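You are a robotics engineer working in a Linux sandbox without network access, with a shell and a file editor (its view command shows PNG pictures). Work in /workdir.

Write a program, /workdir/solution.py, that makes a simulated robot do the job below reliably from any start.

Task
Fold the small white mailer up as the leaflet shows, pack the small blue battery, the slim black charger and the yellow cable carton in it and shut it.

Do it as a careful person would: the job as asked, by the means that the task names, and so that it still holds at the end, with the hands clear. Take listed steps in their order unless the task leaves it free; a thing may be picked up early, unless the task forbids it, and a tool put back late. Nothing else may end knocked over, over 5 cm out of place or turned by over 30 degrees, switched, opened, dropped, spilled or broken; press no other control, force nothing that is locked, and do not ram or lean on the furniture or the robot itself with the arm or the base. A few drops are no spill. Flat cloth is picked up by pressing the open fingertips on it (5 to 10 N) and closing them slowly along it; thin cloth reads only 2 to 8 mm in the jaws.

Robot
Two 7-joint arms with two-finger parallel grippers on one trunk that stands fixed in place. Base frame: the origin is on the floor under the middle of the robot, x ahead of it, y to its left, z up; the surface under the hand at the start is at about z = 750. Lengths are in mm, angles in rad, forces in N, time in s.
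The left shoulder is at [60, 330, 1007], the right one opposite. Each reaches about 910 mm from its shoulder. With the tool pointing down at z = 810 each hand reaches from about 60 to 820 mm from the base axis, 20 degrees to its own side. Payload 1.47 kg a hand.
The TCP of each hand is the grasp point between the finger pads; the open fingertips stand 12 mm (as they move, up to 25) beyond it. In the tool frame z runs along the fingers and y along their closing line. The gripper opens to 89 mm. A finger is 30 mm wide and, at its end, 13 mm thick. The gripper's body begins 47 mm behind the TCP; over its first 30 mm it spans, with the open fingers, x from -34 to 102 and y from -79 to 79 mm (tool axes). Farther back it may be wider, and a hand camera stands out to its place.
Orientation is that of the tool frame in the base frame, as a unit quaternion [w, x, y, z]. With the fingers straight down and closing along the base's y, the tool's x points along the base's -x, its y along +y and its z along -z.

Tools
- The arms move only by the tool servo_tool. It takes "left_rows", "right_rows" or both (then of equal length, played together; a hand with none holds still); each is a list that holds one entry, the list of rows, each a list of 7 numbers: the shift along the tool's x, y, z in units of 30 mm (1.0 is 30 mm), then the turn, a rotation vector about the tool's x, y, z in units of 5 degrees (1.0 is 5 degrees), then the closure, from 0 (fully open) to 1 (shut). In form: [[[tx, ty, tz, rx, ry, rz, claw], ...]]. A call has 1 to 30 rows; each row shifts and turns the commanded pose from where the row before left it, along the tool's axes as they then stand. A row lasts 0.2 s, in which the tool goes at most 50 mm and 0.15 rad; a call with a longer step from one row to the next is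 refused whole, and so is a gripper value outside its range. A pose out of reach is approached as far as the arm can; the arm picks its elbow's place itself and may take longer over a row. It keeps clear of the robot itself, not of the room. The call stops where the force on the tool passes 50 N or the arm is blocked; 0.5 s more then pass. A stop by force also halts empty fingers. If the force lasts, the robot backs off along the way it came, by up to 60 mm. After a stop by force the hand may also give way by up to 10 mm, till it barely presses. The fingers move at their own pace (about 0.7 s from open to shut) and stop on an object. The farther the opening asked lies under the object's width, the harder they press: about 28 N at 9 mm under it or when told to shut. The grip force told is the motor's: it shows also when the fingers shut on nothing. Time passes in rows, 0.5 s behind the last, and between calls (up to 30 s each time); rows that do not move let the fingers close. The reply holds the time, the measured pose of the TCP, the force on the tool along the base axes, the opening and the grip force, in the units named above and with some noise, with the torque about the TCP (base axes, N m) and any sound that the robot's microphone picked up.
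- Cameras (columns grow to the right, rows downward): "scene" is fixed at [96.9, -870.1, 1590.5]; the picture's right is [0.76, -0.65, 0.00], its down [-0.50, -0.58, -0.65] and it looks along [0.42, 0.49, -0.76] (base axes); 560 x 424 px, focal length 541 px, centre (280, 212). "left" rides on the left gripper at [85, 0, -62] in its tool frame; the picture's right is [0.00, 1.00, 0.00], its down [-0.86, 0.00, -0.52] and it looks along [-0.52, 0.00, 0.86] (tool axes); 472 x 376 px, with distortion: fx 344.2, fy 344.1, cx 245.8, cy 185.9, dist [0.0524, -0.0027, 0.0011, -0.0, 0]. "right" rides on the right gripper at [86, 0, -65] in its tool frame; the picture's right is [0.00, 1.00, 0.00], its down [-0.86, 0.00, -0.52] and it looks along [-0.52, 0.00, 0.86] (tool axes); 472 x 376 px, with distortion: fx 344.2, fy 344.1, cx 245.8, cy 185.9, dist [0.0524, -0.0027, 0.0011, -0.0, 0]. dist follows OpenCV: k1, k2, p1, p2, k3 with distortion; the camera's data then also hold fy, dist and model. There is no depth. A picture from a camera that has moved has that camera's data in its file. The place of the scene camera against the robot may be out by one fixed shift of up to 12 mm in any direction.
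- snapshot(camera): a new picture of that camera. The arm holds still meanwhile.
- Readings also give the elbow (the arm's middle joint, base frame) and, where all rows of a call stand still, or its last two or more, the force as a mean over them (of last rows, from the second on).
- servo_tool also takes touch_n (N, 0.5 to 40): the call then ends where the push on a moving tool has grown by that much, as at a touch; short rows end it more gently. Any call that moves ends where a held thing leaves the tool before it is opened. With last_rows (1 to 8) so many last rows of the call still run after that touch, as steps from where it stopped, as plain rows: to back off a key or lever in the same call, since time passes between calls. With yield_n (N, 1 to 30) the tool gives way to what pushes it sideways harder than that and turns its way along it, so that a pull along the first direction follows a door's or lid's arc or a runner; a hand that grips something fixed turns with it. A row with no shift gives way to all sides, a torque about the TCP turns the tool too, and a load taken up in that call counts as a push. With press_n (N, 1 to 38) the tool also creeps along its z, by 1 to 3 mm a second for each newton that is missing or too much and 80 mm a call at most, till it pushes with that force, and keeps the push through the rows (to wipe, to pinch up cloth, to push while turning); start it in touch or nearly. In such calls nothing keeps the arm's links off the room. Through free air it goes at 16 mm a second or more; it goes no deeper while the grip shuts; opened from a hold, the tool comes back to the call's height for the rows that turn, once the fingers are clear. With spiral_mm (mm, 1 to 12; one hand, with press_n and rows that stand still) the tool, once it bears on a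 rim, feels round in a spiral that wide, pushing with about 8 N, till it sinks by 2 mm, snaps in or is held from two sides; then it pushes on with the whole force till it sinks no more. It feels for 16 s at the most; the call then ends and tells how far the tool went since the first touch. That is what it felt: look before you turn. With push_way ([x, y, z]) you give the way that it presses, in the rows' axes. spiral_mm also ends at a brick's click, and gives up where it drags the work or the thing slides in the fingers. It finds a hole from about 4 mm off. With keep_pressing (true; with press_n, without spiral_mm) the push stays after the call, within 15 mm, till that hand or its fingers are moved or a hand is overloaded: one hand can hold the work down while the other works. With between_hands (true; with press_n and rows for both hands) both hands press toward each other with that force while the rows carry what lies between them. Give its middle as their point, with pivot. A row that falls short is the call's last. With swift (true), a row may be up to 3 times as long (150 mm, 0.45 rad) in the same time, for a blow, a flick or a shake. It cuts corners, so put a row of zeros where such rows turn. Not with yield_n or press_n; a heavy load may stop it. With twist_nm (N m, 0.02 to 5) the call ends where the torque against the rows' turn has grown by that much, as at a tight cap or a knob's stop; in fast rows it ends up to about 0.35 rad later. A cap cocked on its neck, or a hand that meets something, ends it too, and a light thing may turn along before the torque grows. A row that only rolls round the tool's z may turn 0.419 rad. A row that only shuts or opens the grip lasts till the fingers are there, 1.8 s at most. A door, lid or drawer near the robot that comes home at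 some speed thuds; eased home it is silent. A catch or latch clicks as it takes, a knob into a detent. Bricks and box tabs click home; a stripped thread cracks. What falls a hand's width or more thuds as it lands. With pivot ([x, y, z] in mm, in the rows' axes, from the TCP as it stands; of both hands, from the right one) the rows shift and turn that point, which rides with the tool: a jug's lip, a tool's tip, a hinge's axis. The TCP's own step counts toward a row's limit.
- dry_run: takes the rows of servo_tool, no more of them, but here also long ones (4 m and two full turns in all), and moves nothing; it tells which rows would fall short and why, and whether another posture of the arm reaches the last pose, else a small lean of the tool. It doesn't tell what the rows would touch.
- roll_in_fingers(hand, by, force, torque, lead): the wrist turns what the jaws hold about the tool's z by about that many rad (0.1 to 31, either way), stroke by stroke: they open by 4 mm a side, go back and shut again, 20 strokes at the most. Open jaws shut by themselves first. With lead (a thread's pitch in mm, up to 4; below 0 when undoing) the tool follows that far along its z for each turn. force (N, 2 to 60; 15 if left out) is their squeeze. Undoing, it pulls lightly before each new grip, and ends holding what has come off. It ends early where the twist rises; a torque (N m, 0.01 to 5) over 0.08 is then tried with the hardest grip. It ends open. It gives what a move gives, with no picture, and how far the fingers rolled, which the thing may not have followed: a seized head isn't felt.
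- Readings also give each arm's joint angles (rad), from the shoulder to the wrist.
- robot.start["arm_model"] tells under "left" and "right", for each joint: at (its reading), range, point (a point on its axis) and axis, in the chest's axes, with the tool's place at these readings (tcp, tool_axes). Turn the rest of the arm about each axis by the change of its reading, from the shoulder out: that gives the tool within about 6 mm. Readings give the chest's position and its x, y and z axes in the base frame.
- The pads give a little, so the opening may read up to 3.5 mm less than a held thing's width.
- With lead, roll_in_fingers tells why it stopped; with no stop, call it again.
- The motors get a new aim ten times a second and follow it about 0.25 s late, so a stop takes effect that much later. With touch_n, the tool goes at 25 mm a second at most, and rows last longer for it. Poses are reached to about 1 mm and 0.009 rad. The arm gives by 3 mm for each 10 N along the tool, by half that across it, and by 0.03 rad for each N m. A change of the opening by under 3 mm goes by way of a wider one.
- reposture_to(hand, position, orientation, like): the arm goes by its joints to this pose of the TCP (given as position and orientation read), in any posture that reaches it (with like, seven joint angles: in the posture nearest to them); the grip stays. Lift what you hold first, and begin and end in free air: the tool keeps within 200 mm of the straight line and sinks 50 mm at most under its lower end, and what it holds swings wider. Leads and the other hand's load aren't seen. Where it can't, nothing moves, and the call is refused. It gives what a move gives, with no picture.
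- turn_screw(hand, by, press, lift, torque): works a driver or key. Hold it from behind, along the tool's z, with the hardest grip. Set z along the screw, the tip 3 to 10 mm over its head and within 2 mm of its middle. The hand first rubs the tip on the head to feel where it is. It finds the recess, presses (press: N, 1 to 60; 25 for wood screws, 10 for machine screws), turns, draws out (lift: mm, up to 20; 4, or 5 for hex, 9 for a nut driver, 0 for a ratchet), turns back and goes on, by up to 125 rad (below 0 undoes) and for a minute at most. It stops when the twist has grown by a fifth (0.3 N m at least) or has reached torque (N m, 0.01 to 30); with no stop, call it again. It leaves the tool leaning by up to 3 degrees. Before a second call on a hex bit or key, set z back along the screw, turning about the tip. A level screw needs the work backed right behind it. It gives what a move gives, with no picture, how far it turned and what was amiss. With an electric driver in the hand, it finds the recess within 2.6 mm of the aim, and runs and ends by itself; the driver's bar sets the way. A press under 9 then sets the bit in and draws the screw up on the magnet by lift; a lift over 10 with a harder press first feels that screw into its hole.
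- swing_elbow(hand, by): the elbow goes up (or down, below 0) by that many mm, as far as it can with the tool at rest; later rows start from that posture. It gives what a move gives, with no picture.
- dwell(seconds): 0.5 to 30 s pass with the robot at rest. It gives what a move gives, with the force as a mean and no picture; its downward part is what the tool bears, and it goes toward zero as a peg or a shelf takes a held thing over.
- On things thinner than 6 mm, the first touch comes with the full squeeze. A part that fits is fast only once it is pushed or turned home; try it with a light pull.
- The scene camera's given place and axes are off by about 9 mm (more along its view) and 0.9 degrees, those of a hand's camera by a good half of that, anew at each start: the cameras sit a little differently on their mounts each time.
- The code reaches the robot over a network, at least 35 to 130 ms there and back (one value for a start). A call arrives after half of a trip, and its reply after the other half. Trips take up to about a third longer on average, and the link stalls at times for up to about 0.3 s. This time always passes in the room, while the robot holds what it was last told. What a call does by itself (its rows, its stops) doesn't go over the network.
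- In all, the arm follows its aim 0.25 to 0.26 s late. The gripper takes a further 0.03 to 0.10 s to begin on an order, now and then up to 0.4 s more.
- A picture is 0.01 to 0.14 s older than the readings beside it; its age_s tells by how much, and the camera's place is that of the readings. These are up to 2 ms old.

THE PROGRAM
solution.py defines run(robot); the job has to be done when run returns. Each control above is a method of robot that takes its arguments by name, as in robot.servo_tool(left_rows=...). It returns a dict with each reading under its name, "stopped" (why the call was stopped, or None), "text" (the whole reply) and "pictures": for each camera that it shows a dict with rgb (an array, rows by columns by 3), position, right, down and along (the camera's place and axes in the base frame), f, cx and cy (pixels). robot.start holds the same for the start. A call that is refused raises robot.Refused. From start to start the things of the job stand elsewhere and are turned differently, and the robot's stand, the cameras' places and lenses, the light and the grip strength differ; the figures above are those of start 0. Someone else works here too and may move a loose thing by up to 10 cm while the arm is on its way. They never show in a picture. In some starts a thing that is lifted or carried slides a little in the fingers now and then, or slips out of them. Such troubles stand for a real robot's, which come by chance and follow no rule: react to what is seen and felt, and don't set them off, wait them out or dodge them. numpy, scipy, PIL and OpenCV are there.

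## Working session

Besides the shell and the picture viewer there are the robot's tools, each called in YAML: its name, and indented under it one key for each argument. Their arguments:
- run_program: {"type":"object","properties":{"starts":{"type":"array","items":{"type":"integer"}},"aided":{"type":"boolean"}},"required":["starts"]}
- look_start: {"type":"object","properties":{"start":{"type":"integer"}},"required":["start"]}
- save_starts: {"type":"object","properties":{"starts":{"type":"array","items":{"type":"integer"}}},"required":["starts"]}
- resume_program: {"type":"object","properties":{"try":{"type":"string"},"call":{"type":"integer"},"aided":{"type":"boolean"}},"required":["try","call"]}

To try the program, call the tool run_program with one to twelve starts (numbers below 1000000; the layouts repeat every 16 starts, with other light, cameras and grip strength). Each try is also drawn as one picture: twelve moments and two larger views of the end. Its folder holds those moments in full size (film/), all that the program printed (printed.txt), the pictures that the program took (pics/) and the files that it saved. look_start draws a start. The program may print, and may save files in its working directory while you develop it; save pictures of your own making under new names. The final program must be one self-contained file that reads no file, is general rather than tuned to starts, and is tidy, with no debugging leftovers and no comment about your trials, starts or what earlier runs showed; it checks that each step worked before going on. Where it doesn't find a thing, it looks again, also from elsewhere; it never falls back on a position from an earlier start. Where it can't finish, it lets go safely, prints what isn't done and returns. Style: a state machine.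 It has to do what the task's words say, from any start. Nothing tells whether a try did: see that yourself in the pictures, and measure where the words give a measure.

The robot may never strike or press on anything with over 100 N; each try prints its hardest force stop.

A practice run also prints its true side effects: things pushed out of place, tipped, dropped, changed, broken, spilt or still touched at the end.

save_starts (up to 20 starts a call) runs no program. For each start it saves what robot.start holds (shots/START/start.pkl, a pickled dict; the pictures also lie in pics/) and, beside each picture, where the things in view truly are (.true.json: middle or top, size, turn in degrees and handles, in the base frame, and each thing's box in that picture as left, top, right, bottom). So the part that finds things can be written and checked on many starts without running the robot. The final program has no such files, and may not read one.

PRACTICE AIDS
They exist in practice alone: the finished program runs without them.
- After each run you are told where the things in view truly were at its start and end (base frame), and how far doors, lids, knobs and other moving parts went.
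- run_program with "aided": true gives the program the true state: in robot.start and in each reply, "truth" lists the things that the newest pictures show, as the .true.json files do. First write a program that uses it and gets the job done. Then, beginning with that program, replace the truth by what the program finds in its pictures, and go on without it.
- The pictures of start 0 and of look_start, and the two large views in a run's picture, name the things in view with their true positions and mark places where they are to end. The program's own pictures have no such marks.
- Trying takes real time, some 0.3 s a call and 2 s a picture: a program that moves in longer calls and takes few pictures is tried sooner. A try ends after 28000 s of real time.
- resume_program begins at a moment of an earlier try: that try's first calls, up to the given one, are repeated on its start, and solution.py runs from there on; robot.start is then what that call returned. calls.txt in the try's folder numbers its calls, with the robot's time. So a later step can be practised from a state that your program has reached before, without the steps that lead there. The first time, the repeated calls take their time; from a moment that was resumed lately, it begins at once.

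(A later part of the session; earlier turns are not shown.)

```bash
cd /workdir; ls dev; cat dev/lib1.py
```

```text
build.sh
e1.py
e2.py
e3.py
e4.py
e5.py
e6.py
e7.py
e8.py
e9.py
geo.py
last.sh
lib0.py
lib1.py
mock.py
mont.py
vis.py
import math, time, pickle, sys
from collections import namedtuple
import numpy as np
import cv2
from scipy.spatial.transform import Rotation

X, Y, Z = np.eye(3)
HANDS = ('left', 'right')
SIDE = {'left': -1, 'right': 1}
OTHER = {'left': 'right', 'right': 'left'}
SHOULDER = {'left': np.array([60., 330.]), 'right': np.array([60., -330.])}
_log = open('log.txt', 'w')
def log(*a): print(*a, file=_log, flush=True)
def vec(*a): return np.array(a, float)
def unit(v): return np.asarray(v, float) / np.linalg.norm(v)
def sind(a): return math.sin(math.radians(a))
def cosd(a): return math.cos(math.radians(a))
def wrap(a): return (a + 180) % 360 - 180
def heading(v): return math.degrees(math.atan2(v[1], v[0]))
def flat(azimuth): return vec(cosd(azimuth), sind(azimuth), 0)
def expm(rotvec): return Rotation.from_rotvec(rotvec).as_matrix()
def logm(R): return Rotation.from_matrix(R).as_rotvec()
def rot(axis, deg): return expm(unit(axis) * math.radians(deg))
def tip_length(claw):
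    return float(np.interp(claw, np.linspace(0, 1, 9), [12.1, 16.4, 19.6, 22.0, 23.8, 24.9, 25.4, 25.2, 24.4]))
def claw_for(width): return 1 - width / 88.9
def upright(azimuth):
    x = flat(azimuth)
    return np.column_stack([x, np.cross(-Z, x), -Z])
def grip(camera, lean_to=0., lean=0.):
    return rot(flat(lean_to + 90), lean) @ upright(camera)
def swing_twist(R):
    axis = np.cross(-Z, R[:, 2]); n = np.linalg.norm(axis)
    swing = axis / n * math.atan2(n, -R[2, 2]) if n > 1e-9 else np.zeros(3)
    return swing, heading(expm(-swing) @ R[:, 0])

Way = namedtuple('Way', 'p R claw rows')
def tip_at(point, R, claw=1., off=(0, 0, 0), rows=1):
    return Way(vec(*point) - R @ (vec(*off) + tip_length(claw) * Z), R, claw, rows)
def mirrored(w, side):
    if side > 0: return w
    M = np.diag([-1., 1, 1])
    return w._replace(p=M @ w.p, R=M @ w.R @ np.diag([1., -1, 1]))

class Bot:
    def __init__(s, robot):
        global BOT; BOT = s
        s.r = robot; s.last = robot.start; s.card = {}; s.tag = ''; s.mock = type(robot).__name__ == 'Fake'
        s.claw = {h: min(1., max(0., claw_for(robot.start[h+'_width']))) for h in HANDS}
        for h in HANDS:
            if robot.start[h+'_gripper_force'] > 10: s.claw[h] = 1.
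        s.n = 0; s.o = vec(0, 0, 0); s.F = np.eye(3); s.truth = {}
        s.cmd = {h: s.wpose(h) for h in HANDS}; s.note(robot.start)
    def note(s, r):
        for t in r.get('truth', []): s.truth[t['name']] = t
    def wpose(s, h):
        w, x, y, z = s.last[h+'_orientation']
        return vec(*s.last[h+'_position']), Rotation.from_quat([x, y, z, w]).as_matrix()
    def loc(s, p, R): return s.F.T @ (p - s.o), s.F.T @ R
    def pose(s, h): return s.loc(*s.wpose(h))
    def aim(s, h): return Way(*s.loc(*s.cmd[h]), s.claw[h], 1)
    def tip(s, h):
        p, R = s.pose(h); return p + R[:, 2] * tip_length(claw_for(s.last[h+'_width']))
    def force(s, h): return s.F.T @ vec(*s.last.get(h+'_mean force', s.last[h+'_ft_force']))
    def plan(s, h, ways, step, turn):
        p, R = s.cmd[h]; claw = s.claw[h]; poses = []
        swing, az = swing_twist(R)
        bearing = lambda p, R: heading((p - 200 * R[:, 2])[:2] - SHOULDER[h])
        free = bearing(p, R) - SIDE[h] * math.degrees(s.last[h+'_joint angles'][6])
        az = free + wrap(az - free)
        for w in ways:
            p1, R1 = s.o + s.F @ w.p, s.F @ w.R
            swing1, az1 = swing_twist(R1)
            near = az + wrap(az1 - az); mid = bearing(p1, R1)
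            az1 = near if abs(wrap(az1 - az)) < 25 else mid + wrap(az1 - mid)
            claw = claw if w.claw is None else w.claw
            angle = math.hypot(np.linalg.norm(swing1 - swing), math.radians(az1 - az))
            n = max(w.rows, math.ceil(np.linalg.norm(p1 - p) / step - 1e-6), math.ceil(angle / turn))
            for t in np.arange(1, n + 1) / n:
                poses.append((p + t * (p1 - p), expm(swing + t * (swing1 - swing)) @ upright(az + t * (az1 - az)), claw))
            p, swing, az = p1, swing1, az1
        return poses
    def go(s, ways, step=40., turn=0.12, **kw):
        plan = {h: s.plan(h, w, step, turn) for h, w in ways.items() if w}
        n = max(map(len, plan.values()))
        for ps in plan.values(): ps += [ps[-1]] * (n - len(ps))
        for i in range(0, n, 30):
            rows = {}; dist = {}
            for h, ps in plan.items():
                p, R = s.cmd[h]; out = []; dist[h] = 0
                for p1, R1, claw in ps[i:i+30]:
                    out.append([round(float(x), 5) for x in (*(R.T @ (p1 - p) / 30), *(np.degrees(logm(R.T @ R1)) / 5), claw)])
                    dist[h] += np.linalg.norm(p1 - p); p, R = p1, R1
                rows[h + '_rows'] = [out]; s.claw[h] = claw; s.cmd[h] = (p, R)
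            s.last = s.r.servo_tool(**rows, **kw); s.n += 1; s.note(s.last)
            odd = [l for l in s.last['text'].split('\n') if l.split(':')[0].replace('left_','').replace('right_','') not in ('clock','position','orientation','ft_force','torque','width','gripper_force','joint angles','elbow','chest position','chest axes','mean force','still pressing with') and 'stops so far' not in l and 'allow a turn' not in l and 'as much as was asked' not in l]
            if odd: log('   ODD', s.n, [o.replace('approached as far as the arm can', '')[:170] for o in odd], [np.round(s.last[h+'_joint angles'], 1).tolist() for h in HANDS] if 'reach' in str(odd) else '')
            bad = s.last['stopped'] or any('out of reach' in l for l in odd)
            for h in plan:
                p, R = s.wpose(h); q, S = s.cmd[h]
                if bad or 'press_n' in kw or 'yield_n' in kw: s.cmd[h] = (p, R)
                elif np.linalg.norm(s.last[h+'_ft_force']) < 2.5:
                    g = min(0.7, 0.1 + dist[h] / 150)
                    s.cmd[h] = (q + g * (p - q), expm(0.5 * logm(R @ S.T)) @ S)
            if bad and 'touch_n' not in kw: raise RuntimeError('stopped')
            if bad: return False
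        return True
    def fast(s, ways): return s.go(ways, step=80., turn=0.33, swift=True)
    def shifted(s, h, d=(0, 0, 0), claw=None, rows=1):
        w = s.aim(h); return Way(w.p + vec(*d), w.R, claw, rows)
    def by(s, h, d=(0, 0, 0), claw=None, rows=1, **kw): return s.go({h: [s.shifted(h, d, claw, rows)]}, **kw)
    def way(s, h, d): return [float(x) for x in s.aim(h).R.T @ unit(d)]
    def press(s, h, n, d=-Z, rows=3, keep=True):
        return s.by(h, rows=rows, press_n=n, keep_pressing=keep, push_way=s.way(h, d))
    def snap(s, cam):
        r = s.r.snapshot(camera=cam); s.n += 1; s.note(r); s.shot = r
        return r
    def say(s, tag, hs=HANDS):
        if s.mock: s.r.rec[-1]['tag'] = tag
        L = s.last; f = lambda a: '(' + ' '.join('%.1f' % x for x in a) + ')'
        log(f'[{s.n}] {tag} t={L["clock"]}', *[f'{h[0]}: {f(s.tip(h))} F{f(s.force(h))} w{L[h+"_width"]}' for h in hs], s.angles(L))
    def angles(s, r):
        o = ' '.join(f"{''.join(w[0] for w in t['name'][19:].split())}={t['now']:.0f}" for t in r.get('truth', []) if 'now' in t and 'mailer' in t['name'] and abs(t['now']) > 0.6)
        for t in r.get('truth', []):
            if t['name'] == 'small white mailer': o += f" M={np.round(s.F.T @ (vec(*t['centre']) - s.o))} y{t['yaw']:.0f} t{t['tilt']}"
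        return o
    def true_frame(s):
        t = s.truth['small white mailer']; s.o = vec(*t['centre'][:2], 750.); s.F = rot(Z, t['yaw'])
    def dry(s, ways, step=40., turn=0.12):
        plan = {h: s.plan(h, w, step, turn) for h, w in ways.items() if w}
        n = max(map(len, plan.values())); rows = {}
        for h, ps in plan.items():
            ps += [ps[-1]] * (n - len(ps)); p, R = s.cmd[h]; out = []
            for p1, R1, claw in ps:
                out.append([round(float(x), 5) for x in (*(R.T @ (p1 - p) / 30), *(np.degrees(logm(R.T @ R1)) / 5), claw)]); p, R = p1, R1
            rows[h + '_rows'] = [out]
        return s.r.dry_run(**rows), plan
```

```bash
cd /workdir; cat dev/e7.py; cat dev/geo.py; cat dev/mock.py
```

```text
def arc(a): return vec(0, 62.7 * (1 - cosd(a)), 62.7 * sind(a))
def stage1(b):
    lift = 'right'; hold = OTHER[lift]; side = SIDE[lift]
    m = lambda w: mirrored(w, side)
    RH = grip(180, 180, 25); P = grip(270)
    b.fast({hold: [m(tip_at((-90, 40, 150), RH)), m(tip_at((5, 22, 30), RH))], lift: [m(tip_at((160, -134, 150), P))]})
    b.go({hold: [m(tip_at((5, 22, 14), RH))], lift: [m(tip_at((28, -134, 30), P)), m(tip_at((28, -134, 5), P))]})
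    b.by(hold, (0, 0, -12), step=2, touch_n=3); b.say('touch', [hold])
    b.press(hold, 25); b.say('press', [hold])
    for N in (13, 17):
        if N > 13: b.go({lift: [m(tip_at((28, -134, 80), P)), m(tip_at((28, -134, 4), P))]})
        b.by(lift, (0, 0, -10), step=1.5, touch_n=2); b.say('table', [lift])
        b.by(lift, rows=5, press_n=N, keep_pressing=True, push_way=b.way(lift, Y)); b.say('push')
        for a0, angles, wa in ((0, (3, 8, 14, 21, 28), 10), (28, (35, 42, 49, 56, 63, 70), 45)):
            b.go({lift: [b.shifted(lift, arc(a) - arc(a0)) for a in angles]}, press_n=N, keep_pressing=True, push_way=b.way(lift, (0, cosd(wa), -sind(wa)))); b.say(f'N{N} up')
            b.card['fw'] = angles[-1]
        b.by(lift, (0, -25, 15), rows=2); b.say('off', [lift]); b.card['fw'] = 54
        if b.mock: break
        b.true_frame()
        if b.truth['small white mailer front wall']['now'] > 25: break
    else: raise RuntimeError('no lift')
    P = grip(0)
    b.fast({hold: [b.shifted(hold, (-20 * side, 0, 40)), m(tip_at((-230, 0, 150), RH))], lift: [b.shifted(lift, (40 * side, -10, 40), 1., 3)]})
    h = lift
    def jaw(w, z, tilt=0, rows=1, u=55):
        R = rot(-X, tilt); t = tip_at((u, -51.6 - (w - 2.8) / 2 if w else -51.6, z), P, claw_for(w), rows=rows); c = vec(0, -51.6, 1.4)
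        return m(t._replace(p=c + R @ (t.p - c), R=R @ t.R))
    b.fast({h: [jaw(65, 90)]})
    b.go({h: [jaw(65, 12)]}); b.say('straddle', [h])
    b.go({h: [jaw(w, 10) for w in (55, 45, 35, 25, 15, 7, 0, 0, 0)]}); b.say('pinch', [h]); b.card['fw'] = 90
    b.snap('scene')
    for t in (8, 16, 22):
        b.go({h: [jaw(0, 10, t, 2)]}); b.say(f'tilt {t}', [h])
        b.go({h: [jaw(0, 10, 0, 3)]}); b.say('back', [h])
        b.by(h, claw=claw_for(40), rows=2); b.say('open', [h])
        b.by(h, claw=1., rows=2)
    b.by(h, claw=claw_for(12), rows=2)
    b.by(h, (0, 0, -15), step=2, touch_n=3); b.say('deep', [h])
    b.by(h, claw=1., rows=3); b.say('deep shut', [h])
    b.by(h, (0, 0, 40), rows=3); b.say('lifted', [h])
    b.snap('scene')
    b.by(h, (0, 0, -40), rows=3); b.say('down', [h])
def run(robot):
    b = Bot(robot); b.true_frame()
    try: stage1(b)
    except RuntimeError as e: log('ABORT', e)
import numpy as np, cv2, pickle, math
from scipy.spatial.transform import Rotation as Rot
X,Y,Z=np.eye(3)
def V(*a): return np.array(a,float)
def unit(v): v=np.asarray(v,float); return v/np.linalg.norm(v)
def rot(axis,deg): return Rot.from_rotvec(unit(axis)*math.radians(deg)).as_matrix()
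def sind(a): return math.sin(math.radians(a))
def cosd(a): return math.cos(math.radians(a))
def tipz(claw): return float(np.interp(claw,[0,.125,.25,.375,.5,.625,.75,.875,1],[12.1,16.4,19.6,22.0,23.8,24.9,25.4,25.2,24.4]))
def hold(cam,lean_to=0,lean=0):
    """camera azimuth cam (deg from +u, ccw), hand leaning by lean towards azimuth lean_to"""
    x=V(cosd(cam),sind(cam),0); R=np.column_stack([x,np.cross(-Z,x),-Z])
    return rot(V(-sind(lean_to),cosd(lean_to),0),lean)@R
def at(point,R,claw=1.,off=(0,0,0)): return (V(*point)-R@(V(*off)+V(0,0,tipz(claw))),R,claw)
H=1.4
def panels():
    P={}
    P['base']=(None,None,None,[(-88.2,-51.6),(88.2,-51.6),(88.2,51.6),(-88.2,51.6)])
    P['fw']=('base',(0,-51.6),-X,[(-84.7,-51.6),(84.7,-51.6),(84.7,-114.4),(10.5,-114.4),(7,-106.5),(0,-104),(-7,-106.5),(-10.5,-114.4),(-84.7,-114.4)])
    P['bw']=('base',(0,51.6),X,[(-84.7,51.6),(84.7,51.6),(84.7,114.4),(-84.7,114.4)])
    P['l']=('bw',(0,114.4),X,[(-77.3,114.4),(77.3,114.4),(77.3,214),(-77.3,214)])
    P['tf']=('l',(0,214),X,[(-72,214),(72,214),(72,250),(69,260),(62,266.5),(52,269),(-52,269),(-62,266.5),(-69,260),(-72,250)])
    for s,n in((1,'r'),(-1,'l')):
        m=lambda pts:[(s*a,b) for a,b in pts]
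        P[n+'ow']=('base',(s*88.2,0),-s*Y,m([(88.2,-52),(151.3,-52),(151.3,52),(88.2,52)]))
        P[n+'wt']=(n+'ow',(s*151.3,0),-s*Y,m([(151.3,-48.5),(158.1,-48.5),(158.1,48.5),(151.3,48.5)]))
        P[n+'iw']=(n+'wt',(s*158.1,0),-s*Y,m([(158.1,-48.2),(217.7,-45.3),(217.7,-9),(221,-9),(221,9),(217.7,9),(217.7,45.3),(158.1,48.2)]))
        ear=[(84.7,54.3),(130,54.3),(132.5,57),(132.5,95.5),(107.5,110.3),(84.7,111.3)]
        P[n+'fe']=('fw',(s*84.7,0),-s*Y,m([(a,-b) for a,b in ear]))
        P[n+'be']=('bw',(s*84.7,0),-s*Y,m(ear))
        P[n+'lw']=('l',(s*77.3,0),-s*Y,m([(77.3,116.5),(88,118),(100,124),(112,134),(122,146),(130.5,159),(130.5,186.5),(77.3,205)]))
    return P
PAN=panels()
def frames(ang):
    T={}
    for n,(par,piv,ax,_) in PAN.items():
        if par is None: T[n]=(np.eye(3),np.zeros(3)); continue
        R0,t0=T[par]; R=rot(ax,ang.get(n,0)); c=V(*piv,H)
        T[n]=(R0@R,R0@(c-R@c)+t0)
    return T
def _samples(poly,d=4):
    p=np.array(poly,float); out=[]
    for a,b in zip(p,np.roll(p,-1,0)):
        n=max(1,int(np.linalg.norm(b-a)/2.5)); out+= [a+(b-a)*k/n for k in range(n)]
    for x in np.arange(p[:,0].min(),p[:,0].max(),d):
        for y in np.arange(p[:,1].min(),p[:,1].max(),d):
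            if cv2.pointPolygonTest(p.astype('f4'),(x,y),False)>0: out.append((x,y))
    o=np.array(out); return np.c_[o,np.full(len(o),H)]
SAM={n:_samples(v[3]) for n,v in PAN.items()}
def boxes(claw):
    w=44.45*(1-claw); t=tipz(claw); B=[]
    def add(n,lo,hi,R=np.eye(3),o=np.zeros(3)):
        lo,hi=np.minimum(lo,hi),np.maximum(lo,hi); B.append((n,o+R@(lo+hi)/2,R,(hi-lo)/2))
    for s in(1,-1):
        add('pad%+d'%s,V(-15,s*w,t-42),V(15,s*(w+8.3),t))
        add('back%+d'%s,V(-8,s*w,t-44),V(8,s*(w+13),t-8))
        add('link',V(-9,s*(w+2),t-72),V(9,s*(w+19),t-40))
        add('heel',V(-7,-8,-30),V(7,8,6),rot(X,s*38),V(0,s*(w+11),t-44))
        add('knuckle',V(-8,s*52,-92),V(8,s*80,-45))
    add('body',V(-34,-52,-150),V(34,52,-47))
    add('xbox',V(-56,-20,-135),V(-34,20,-80))
    C=np.column_stack([[0.856,0,0.517],[0,1,0],[-0.517,0,0.856]])
    add('cam',V(-16,-16,-30),V(16,16,2),C,V(85,0,-63))
    add('arm',V(-6,-8,-45),V(6,8,45),rot(Y,48),V(65,0,-112))
    add('wrist',V(-45,-45,-290),V(45,45,-150))
    return B
def sdf(P,pose):
    p,R,claw=pose[:3]; L=(P-p)@R; out={}
    for n,c,S,h in boxes(claw):
        q=np.abs((L-c)@S)-h; d=np.linalg.norm(np.maximum(q,0),axis=1)+np.minimum(q.max(1),0)
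        out[n]=min(out.get(n,1e9),d.min())
    return out
_g=np.array([(a,b,c) for a in np.linspace(-1,1,7) for b in np.linspace(-1,1,7) for c in np.linspace(-1,1,7) if max(abs(a),abs(b),abs(c))>.99])
def points(pose):
    p,R,claw=pose[:3]; return {n+str(i):(c+(_g*h)@S.T)@R.T+p for i,(n,c,S,h) in enumerate(boxes(claw))}
def handhand(a,b): return min(min(sdf(np.vstack(list(points(a).values())),b).values()),min(sdf(np.vstack(list(points(b).values())),a).values()))
def near(pose,ang,lim=12):
    T=frames(ang); out=[]
    for n,(R,t) in T.items():
        for k,d in sdf(SAM[n]@R.T+t,pose).items():
            if d-H<lim: out.append((round(d-H,1),n,k))
    for k,P in points(pose).items():
        if P[:,2].min()<lim: out.append((round(P[:,2].min(),1),'table',k))
    return sorted(out)
def show(out): return ' '.join(f'{n}/{k}:{d:.0f}' for d,n,k in out)
# ---- arm
AM=pickle.load(open('/workdir/shots/0/start.pkl','rb'))['arm_model']
def fk(h,q):
    m=AM[h]; R=np.eye(3); t=np.zeros(3); ax=[];pt=[]
    for i in range(7):
        a,c=V(*m['axis'][i]),V(*m['point'][i]); ax.append(R@a); pt.append(R@c+t+V(0,0,1007))
        S=Rot.from_rotvec(unit(a)*(q[i]-m['at'][i])).as_matrix(); t=t+R@(c-S@c); R=R@S
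    return R@V(*m['tcp'])+t+V(0,0,1007),R@np.array(m['tool_axes']).T,np.array(ax),np.array(pt)
def ik(h,p,R,q0,it=80,free7=True):
    q=np.array(q0,float); rg=np.array(AM[h]['range'])
    for _ in range(it):
        a,S,ax,pt=fk(h,q); e=np.r_[(p-a)/300,Rot.from_matrix(R@S.T).as_rotvec()]
        J=np.r_[np.cross(ax,a-pt).T/300,ax.T]; Ji=J.T@np.linalg.inv(J@J.T+1e-3*np.eye(6))
        g=np.zeros(7); g[2]=-0.2*q[2]
        d=Ji@e+(np.eye(7)-np.linalg.pinv(J)@J)@g; q+=d*min(1,0.3/max(abs(d).max(),1e-9))
        q[:6]=np.clip(q[:6],rg[:6,0],rg[:6,1])
    a,S,_,_=fk(h,q); q[6]=(q[6]+np.pi)%(2*np.pi)-np.pi
    return q,np.linalg.norm(p-a)+300*np.linalg.norm(Rot.from_matrix(R@S.T).as_rotvec())
Q0=[0.5,0,0,2.0,0,1.2,0]
def reach(h,pose,xb=450,yb=30,yaw=-90):
    F=rot(Z,yaw); return ik(h,V(xb,yb,750)+F@pose[0],F@pose[1],Q0)
def draw(ang,poses,az=-60,el=25,size=420,sc=1.1,c0=(0,0,90)):
    d=V(cosd(el)*cosd(az),cosd(el)*sind(az),sind(el)); r=unit(np.cross(Z,d)); up=np.cross(d,r)
    im=np.full((size,size,3),(150,120,70),np.uint8); zb=np.full((size,size),-1e9); yy,xx=np.mgrid[:size,:size]
    def face(P,col):
        P=P-V(*c0); q=np.c_[size/2+sc*P@r,size/2-sc*P@up]; z=P@d
        A=np.c_[q,np.ones(len(q))]; k,_,rk,_=np.linalg.lstsq(A,z,rcond=None)
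        m=np.zeros((size,size),'u1'); cv2.fillPoly(m,[np.round(q).astype('i4')],1); cv2.polylines(m,[np.round(q).astype('i4')],True,2)
        zz=np.clip(k[0]*xx+k[1]*yy+k[2],z.min(),z.max()); v=(m>0)&(zz>zb-0.3); zb[v]=zz[v]
        im[v&(m==1)]=col; im[v&(m==2)]=np.array(col)*0.5
    for n,(R,t) in frames(ang).items():
        P=np.c_[np.array(PAN[n][3]),np.full(len(PAN[n][3]),H)]@R.T+t; face(P,np.full(3,190+60*abs(R[:,2]@unit((.3,-.5,.8)))))
    for j,pose in enumerate(poses):
        p,R,claw=pose[:3]
        for n,c,S,h in boxes(claw):
            for a in range(3):
                for s in(1,-1):
                    P=np.array([np.roll([s,i,k],a) for i,k in((-1,-1),(-1,1),(1,1),(1,-1))])*h
                    face((P@S.T+c)@R.T+p,np.array([(90,120,220),(220,100,90)][j%2])*(0.6+0.13*a))
    return im
def save(n,ims,cols=4):
    ims=list(ims); ims+=[ims[0]*0]*(-len(ims)%cols)
    cv2.imwrite('/workdir/pics/'+n+'.png',np.vstack([np.hstack(ims[i:i+cols]) for i in range(0,len(ims),cols)])[:,:,::-1])
"""kinematic replay of solution.py: clearances per call. usage: mock.py [start] [first call shown]"""
import sys,os,pickle,importlib.util; sys.path.insert(0,'/workdir/dev')
import numpy as np, geo
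from geo import *
os.makedirs('/tmp/mock',exist_ok=True); os.chdir('/tmp/mock')
sp=importlib.util.spec_from_file_location('sol','/workdir/solution.py'); sol=importlib.util.module_from_spec(sp); sp.loader.exec_module(sol)
HS=('left','right')
class Fake:
    mock=True
    class Refused(Exception): pass
    def __init__(s,n):
        s.start=pickle.load(open(f'/workdir/shots/{n}/start.pkl','rb')); s.rec=[]; s.t=0
        s.start['truth']=[dict(name='small white mailer',centre=[430,30,751],yaw=-90,tilt=0)]
        s.P={h:(V(*s.start[h+'_position']),Rot.from_quat(np.roll(s.start[h+'_orientation'],-1)).as_matrix(),0.) for h in HS}
        s.q={h:np.array(s.start[h+'_joint angles']) for h in HS}
    def reply(s):
        r=dict(text='',stopped=None,clock=round(s.t,1),pictures={})
        for h in HS:
            p,R,c=s.P[h]; r.update({h+'_position':p,h+'_orientation':np.roll(Rot.from_matrix(R).as_quat(),1),h+'_width':88.9*(1-c),h+'_ft_force':[0,0,0],h+'_torque':[0,0,0],h+'_gripper_force':0,h+'_joint angles':s.q[h]})
        return r
    def snapshot(s,camera): return s.reply()
    def dwell(s,seconds): return s.reply()
    def servo_tool(s,left_rows=None,right_rows=None,**kw):
        b=sol.BOT; rows=dict(left=left_rows,right=right_rows); n=len((left_rows or right_rows)[0]); seq=[]
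        for i in range(n):
            info={}; hit=False
            for h in HS:
                if not rows[h]: continue
                w=rows[h][0][i]; p,R,c=s.P[h]
                lim=3 if kw.get('swift') else 1
                assert 30*np.linalg.norm(w[:3])<=50*lim and np.radians(5*np.linalg.norm(w[3:6]))<=.15*lim,('row too long',w)
                s.P[h]=(p+R@V(*w[:3])*30,R@Rot.from_rotvec(np.radians(V(*w[3:6])*5)).as_matrix(),w[6])
                q,e=ik(h,*s.P[h][:2],s.q[h],it=25); q[6]=s.q[h][6]+(q[6]-s.q[h][6]+np.pi)%(2*np.pi)-np.pi; s.q[h]=q; info[h]=(q.copy(),e)
                if 'touch_n' in kw: hit|=bool(near(b.loc(*s.P[h][:2])+(w[6],),b.card,0))
            seq.append((dict(s.P),info))
            if hit: break
        s.t+=.2*len(seq)+.6
        s.rec.append(dict(seq=seq,o=b.o.copy(),F=b.F.copy(),card=dict(b.card),tag=b.tag,t=s.t)); return s.reply()
def report(f,first=0,lim=5):
    for k,c in enumerate(f.rec):
        if k+1<first: continue
        nx=f.rec[min(k+1,len(f.rec)-1)]; hh=999; worst={}; j7={}; err=0; n=len(c['seq']); j4=9
        for i,(P,info) in enumerate(c['seq']):
            t=(i+1)/n; ang={a:c['card'].get(a,0)*(1-t)+nx['card'].get(a,0)*t for a in {*c['card'],*nx['card']}}
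            L={h:(c['F'].T@(P[h][0]-c['o']),c['F'].T@P[h][1],P[h][2]) for h in HS}
            if np.linalg.norm(L['left'][0]-L['right'][0])<330: hh=min(hh,handhand(L['left'],L['right']))
            for h in HS:
                if h not in info and ang==c['card']: continue
                for d,a,g in near(L[h],ang,lim):
                    key=h[0]+':'+a+'/'+g.rstrip('0123456789+-'); worst[key]=min(worst.get(key,99),d)
            for h,(q,e) in info.items():
                j7[h[0]]=max(j7.get(h[0],0),round(np.degrees(q[6])),key=abs); err=max(err,e); j4=min(j4,q[3])
        print(k+1,c['tag'],'t%.0f'%c['t'],'hh%.0f'%hh if hh<60 else '',*['%sj7=%d'%x for x in j7.items() if abs(x[1])>140],'REACH%.0f'%err if err>2 else '','j4=%.1f'%j4 if j4<.7 else '',*['%s%.0f'%x for x in sorted(worst.items(),key=lambda x:x[1])[:6]])
def pics(f,calls,az=-60,el=25):
    ims=[]
    for k in calls:
        c=f.rec[k-1]; P=c['seq'][-1][0]; nx=f.rec[min(k,len(f.rec)-1)]
        ims.append(draw(nx['card'],[(c['F'].T@(P[h][0]-c['o']),c['F'].T@P[h][1],P[h][2]) for h in HS],az,el)); cv2.putText(ims[-1],str(k),(5,20),0,.7,(255,255,0),2)
    save('a',ims,min(4,len(ims)))
if __name__=='__main__':
    f=Fake(8); sol.run(f); report(f,int(sys.argv[1]) if len(sys.argv)>1 else 0)
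    if len(sys.argv)>2: pics(f,eval(sys.argv[2]),*map(float,sys.argv[3:]))
```

View /workdir/start0/pics/000_scene.png

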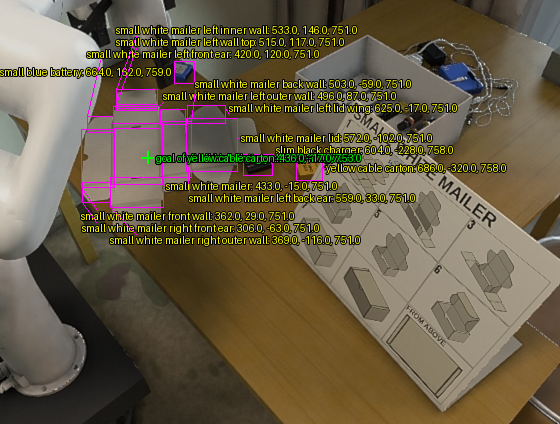

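```bash
cd /workdir; ls runs; ls runs/009_start8 runs/009_start8/film; cat runs/009_start8/log.txt | cut -c1-250; echo; cat runs/018*/log.txt | cut -c1-250; cat shots/8/pics/000_scene.true.json | head -c 3500
```

```text
002_start0
003_start8
004_start8
005_start8
006_start8
007_start8
008_start8
009_start8
010_start8
011_start13
011_start8
011_start9
012_start8
013_start8
014_start8
015_start8
016_start8
017_start8
018_start8
019_start8
runs/009_start8:
calls.txt
film
film.png
log.txt
pics
printed.txt
solution.py

runs/009_start8/film:
00_0s.png
01_12s.png
02_18s.png
03_29s.png
04_35s.png
05_40s.png
06_47s.png
07_61s.png
08_66s.png
09_75s.png
10_85s.png
11_116s.png
[3] l touch t=6.4 l: p=[-55.4  21.1  27.6] F=[0.2 1.  0.4] w=0.0 r: p=[  30.1 -135.4   28.3] F=[ 0.3  0.6 -0.6] w=0.0  M=[0. 0. 1.] y-89 t0
[4] l press t=7.6 l: p=[-54.8  21.2  25.4] F=[-5.1 -5.  18.8] w=0.0 r: p=[  30.  -135.8   28.6] F=[ 0.  -0.1  0.1] w=0.0  M=[ 1. -0.  1.] y-89 t0
[6] low t=9.9 r: p=[  30.4 -132.4   25. ] F=[ 0.7  0.7 -0.1] w=0.0  M=[ 1. -0.  1.] y-89 t0
[7] r edge t=12.1 l: p=[-54.6  22.3  25.1] F=[-7.1 -7.1 31.7] w=0.0 r: p=[  31.1 -128.3   24.4] F=[ 1.5 -5.4  2.1] w=0.0  M=[1. 1. 1.] y-89 t0
[8] r up t=13.4 r: p=[  31.8 -126.7   28.4] F=[ 1.5 -5.3 -0.9] w=0.0 fw=3 M=[2. 2. 1.] y-89 t0
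[9] r up t=14.8 r: p=[  32.4 -125.5   32.9] F=[ 1.6 -5.5 -1.4] w=0.0 fw=8 M=[2. 3. 1.] y-89 t0
[10] r up t=16.2 r: p=[  32.1 -124.4   38. ] F=[ 0.9 -5.6 -1.5] w=0.0 fw=10 M=[2. 3. 1.] y-88 t0
[11] r up t=17.6 r: p=[  30.5 -114.6   45. ] F=[-0.2  0.1  0.1] w=0.0  M=[2. 3. 1.] y-88 t0
[13] low t=19.7 r: p=[  29.2 -132.3   24.8] F=[-0.3  0.6  0.3] w=0.0  M=[2. 3. 1.] y-88 t0
[14] r edge t=21.9 l: p=[-53.7  23.8  25.3] F=[-4.7 -3.2 30. ] w=0.0 r: p=[  29.5 -125.6   25.2] F=[ 2.1 -7.4  3.2] w=0.0  M=[2. 3. 1.] y-88 t0
[15] r up t=23.3 r: p=[  30.3 -124.2   28.1] F=[ 1.7 -8.5 -0.3] w=0.0 fw=2 M=[2. 4. 1.] y-88 t0
[16] r up t=24.7 r: p=[  30.7 -123.2   32.3] F=[ 2.9 -8.9 -0. ] w=0.0 fw=6 M=[3. 5. 1.] y-88 t0
[17] r up t=26.1 r: p=[  30.8 -122.2   37. ] F=[ 2.5 -9.3 -0.6] w=0.0 fw=11 M=[3. 5. 1.] y-88 t0
[18] r up t=27.4 r: p=[  31.  -120.4   42. ] F=[ 2.3 -8.9 -1.5] w=0.0 fw=15 M=[3. 5. 1.] y-88 t0
[19] r up t=28.8 r: p=[  28.7 -108.9   50.7] F=[0.4 0.1 0. ] w=0.0  M=[3. 5. 1.] y-88 t0
[21] low t=31.0 r: p=[  29.5 -130.8   25.2] F=[-0.  -0.2  0.5] w=0.0  M=[3. 5. 1.] y-88 t0
[22] r edge t=33.2 l: p=[-53.3  25.4  25.1] F=[-3.3 -0.7 30.3] w=0.0 r: p=[  29.7 -122.5   24.6] F=[  2.4 -11.1   4.8] w=0.0  M=[3. 6. 1.] y-88 t0
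[23] r up t=34.5 r: p=[  31.1 -120.4   26.5] F=[  2.2 -11.5   0.2] w=0.0 fw=2 M=[3. 8. 1.] y-87 t0
[24] r up t=35.9 r: p=[  31.6 -119.1   31.1] F=[  3.6 -13.1   0.1] w=0.0 fw=6 M=[3. 8. 1.] y-87 t0
[25] r up t=37.3 r: p=[  31.8 -117.7   36. ] F=[  3.5 -12.4  -0.3] w=0.0 fw=10 M=[3. 9. 1.] y-86 t0
[26] r up t=38.7 r: p=[  32.5 -115.8   41. ] F=[  3.8 -12.3  -0.6] w=0.0 fw=15 M=[3. 9. 1.] y-86 t0
[27] r up t=40.1 r: p=[  32.3 -114.1   46.4] F=[  4.8 -11.8  -0. ] w=0.0 fw=20 M=[ 3. 10.  1.] y-86 t0
[29] push -20 t=42.4 r: p=[ 28.3 -78.9  73.9] F=[ 0.3 -0.   0. ] w=0.0 fw=4 M=[ 3. 12.  1.] y-85 t0
[30]   back t=44.1 r: p=[  28.  -104.9   71.7] F=[-0.1 -0.3  0.1] w=0.0 fw=4 M=[ 3. 12.  1.] y-85 t0
[31] push 0 t=46.5 r: p=[ 30.  -61.3  71.1] F=[ 0.1  0.2 -0.1] w=0.0 fw=4 M=[ 3. 12.  1.] y-85 t0
[32]   back t=48.5 r: p=[  28.8 -108.6   71.4] F=[ 0.1 -0.2 -0.1] w=0.0 fw=4 M=[ 3. 12.  1.] y-85 t0
[33] push 10 t=51.1 r: p=[ 28.4 -55.1  70.1] F=[-0.   0.1 -0.1] w=0.0 fw=4 M=[ 3. 12.  1.] y-85 t0
[34]   back t=53.1 r: p=[  29.3 -109.    69.6] F=[-0.  -0.1  0.1] w=0.0 fw=4 M=[ 3. 12.  1.] y-85 t0
[35] push 20 t=55.9 r: p=[ 30.2 -47.4  71.3] F=[ 0.4  0.1 -0.1] w=0.0 fw=4 M=[ 3. 12.  1.] y-85 t0
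[36]   back t=58.0 r: p=[  28.8 -110.4   70.3] F=[-0.1 -0.3  0.2] w=0.0 fw=4 M=[ 3. 12.  1.] y-85 t0
[37] push 30 t=61.0 r: p=[ 30.4 -36.5  70.2] F=[ 0.  -0.   0.2] w=0.0 fw=4 M=[ 3. 12.  1.] y-85 t0
[38]   back t=63.2 r: p=[  30.2 -111.    70. ] F=[-0.2 -0.2 -0.1] w=0.0 fw=4 M=[ 3. 12.  1.] y-85 t0
[39] push 40 t=66.4 r: p=[ 28.8 -27.2  68.1] F=[0.1 0.  0.2] w=0.0 fw=4 M=[ 3. 12.  1.] y-85 t0
[40]   back t=68.8 r: p=[  29.6 -111.9   70.8] F=[ 0.  -0.   0.2] w=0.0 fw=4 M=[ 3. 12.  1.] y-85 t0
[41] push 50 t=72.1 r: p=[ 30.8 -18.2  68.2] F=[-0.1  0.3 -0. ] w=0.0 fw=4 M=[ 3. 12.  1.] y-85 t0
[42]   back t=74.5 r: p=[  30.  -110.4   71. ] F=[-0.1 -0.1 -0.2] w=0.0 fw=4 M=[ 3. 12.  1.] y-85 t0
[43] 10 s t=85.2 r: p=[  30.  -110.3   71. ] F=[0.1 0.1 0. ] w=0.0 fw=4 M=[ 3. 12.  1.] y-85 t0
[43] 40 s t=115.7 r: p=[  30.  -110.4   71. ] F=[-0.  0.  0.] w=0.0 fw=4 M=[ 3. 12.  1.] y-85 t0

[3] touch t=7.4 l: (3.5 22.6 9.3) F(0.1 1.0 0.4) w0.0  M=[0. 0. 1.] y-89 t0
[4] press t=8.6 l: (4.3 24.5 8.7) F(-3.3 -6.1 16.8) w0.0  M=[1. 1. 1.] y-89 t0
[5] table t=10.6 r: (27.3 -138.1 0.0) F(-0.2 0.4 0.0) w0.0  M=[1. 1. 1.] y-89 t0
[6] push t=12.2 l: (4.5 27.9 8.9) F(-3.4 -5.0 23.7) w0.0 r: (28.2 -124.3 0.1) F(1.3 -6.0 3.2) w0.0  M=[1. 5. 1.] y-89 t0
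   ODD 7 ['stopped in row 4 (left hand): the force on the tool passed its limit at 50 N (the readings are from after the stop); the commanded pose is now the measured one'] 
ABORT stopped
{"time_s": 0.0, "things": [{"name": "small white mailer", "centre": [484.0, 35.0, 751.0], "size": [176.0, 103.0, 3.0], "yaw": -89.0, "tilt": 0, "foot_top_z": [750.0, 753.0], "box": [113, 220, 194, 252]}, {"name": "small blue battery", "centre": [651.0, 280.0, 759.0], "size": [55.0, 71.0, 19.0], "yaw": -34.0, "tilt": 0, "foot_top_z": [750.0, 769.0], "box": [147, 188, 169, 202]}, {"name": "small white mailer inside", "top": [488.0, 35.0, 753.0], "size": [132.0, 76.0], "yaw": -89.0}, {"name": "slim black charger", "centre": [575.0, -246.0, 758.0], "size": [36.0, 56.0, 16.0], "yaw": 107.0, "tilt": 0, "foot_top_z": [750.0, 766.0], "box": [253, 249, 281, 267]}, {"name": "yellow cable carton", "centre": [587.0, -321.0, 758.0], "size": [40.0, 75.0, 16.0], "yaw": -111.0, "tilt": 0, "foot_top_z": [750.0, 766.0], "box": [276, 257, 316, 278]}, {"name": "small white mailer left front ear", "centre": [401.0, 141.0, 751.0], "handles": [[404.0, 158.0, 751.0]], "moves": "turns", "axis": [1.0, 0.01, 0.0], "pivot": [399.0, 119.0, 751.0], "now": -0.0, "shut_open": [90.0, 0.0], "box": [83, 226, 111, 237]}, {"name": "small white mailer left outer wall", "centre": [482.0, 155.0, 751.0], "moves": "turns", "axis": [1.0, 0.01, 0.0], "pivot": [482.0, 123.0, 751.0], "now": -0.0, "shut_open": [90.0, 0.0], "box": [98, 214, 151, 231]}, {"name": "small white mailer left wall top", "centre": [482.0, 190.0, 751.0], "moves": "turns", "axis": [1.0, 0.01, 0.0], "pivot": [482.0, 186.0, 751.0], "now": -0.0, "shut_open": [90.0, 0.0], "box": [99, 214, 135, 223]}, {"name": "small white mailer left inner wall", "centre": [481.0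, 224.0, 751.0], "handles": [[481.0, 247.0, 751.0]], "moves": "turns", "axis": [1.0, 0.01, 0.0], "pivot": [482.0, 193.0, 751.0], "now": 0.0, "shut_open": [90.0, 0.0], "box": [88, 208, 135, 223]}, {"name": "small white mailer front wall", "centre": [401.0, 34.0, 751.0], "moves": "turns", "axis": [-0.01, 1.0, 0.0], "pivot": [432.0, 34.0, 751.0], "now": 0.0, "shut_open": [90.0, 0.0], "box": [86, 230, 153, 260]}, {"name": "small white mailer left back ear", "centre": [564.0, 143.0, 751.0], "handles": [[560.0, 160.0, 751.0]], "moves": "turns", "axis": [1.0, 0.01, 0.0], "pivot": [566.0, 121.0, 751.0], "now": 0.0, "shut_open": [90.0, 0.0], "box": [144, 212, 172, 220]}, {"name": "small white mailer right inner wall", "centre": [486.0, -154.0, 751.0], "handles": [[486.0, -177.0, 751.0]], "moves": "turns", "axis": [-1.0, -0.01, 0.0], "pivot": [485.0, -123.0, 751.0], "now": 0.0, "shut_open": [90.0, 0.0], "box": [174, 248, 231, 271]}, {"name": "small white mailer right wall top", "centre": [485.0, -120.0, 751.0], "moves": "turns", "axis": [-1.0, -0.01, 0.0], "pivot": [485.0, -116.0, 751.0], "now": -0.0, "shut_open": [90.0, 0.0], "box": [172, 248, 213, 262]}, {"name": "small white mailer back wall", "centre": [567.0, 36.0, 751.0], "moves": "turns", "axis": [0.01, -1.0, 0.0], "pivot": [535.0, 35.0, 751.0], "now": -0.0, "shut_open": [90.0, 0.0], "box": [152, 215, 217, 239]}, {"name": "small white mailer right front ear", "centre": [403.0, -74.0, 751.0], "handles": [[407.0, -90.0, 751.0]], "moves": "turns", "axis": [-1.0, -0.01, 0.0], "pivot": [401.0, -51.0, 751.0], "now": -0.0, "shut_open": [90.0, 0.0], "box": [127, 252, 163, 265]}, {"name": "small white mailer right outer wall", "centre": [485.0, -85.0, 751.0], "moves": "turns", "axis": [-1.0, -0.01, 0.0], "pivot": [485.0, -53.0, 751.0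], "now": -0.0, "shut_open": [90.0, 0.0], "box": [154, 239, 213, 262]}]}
```

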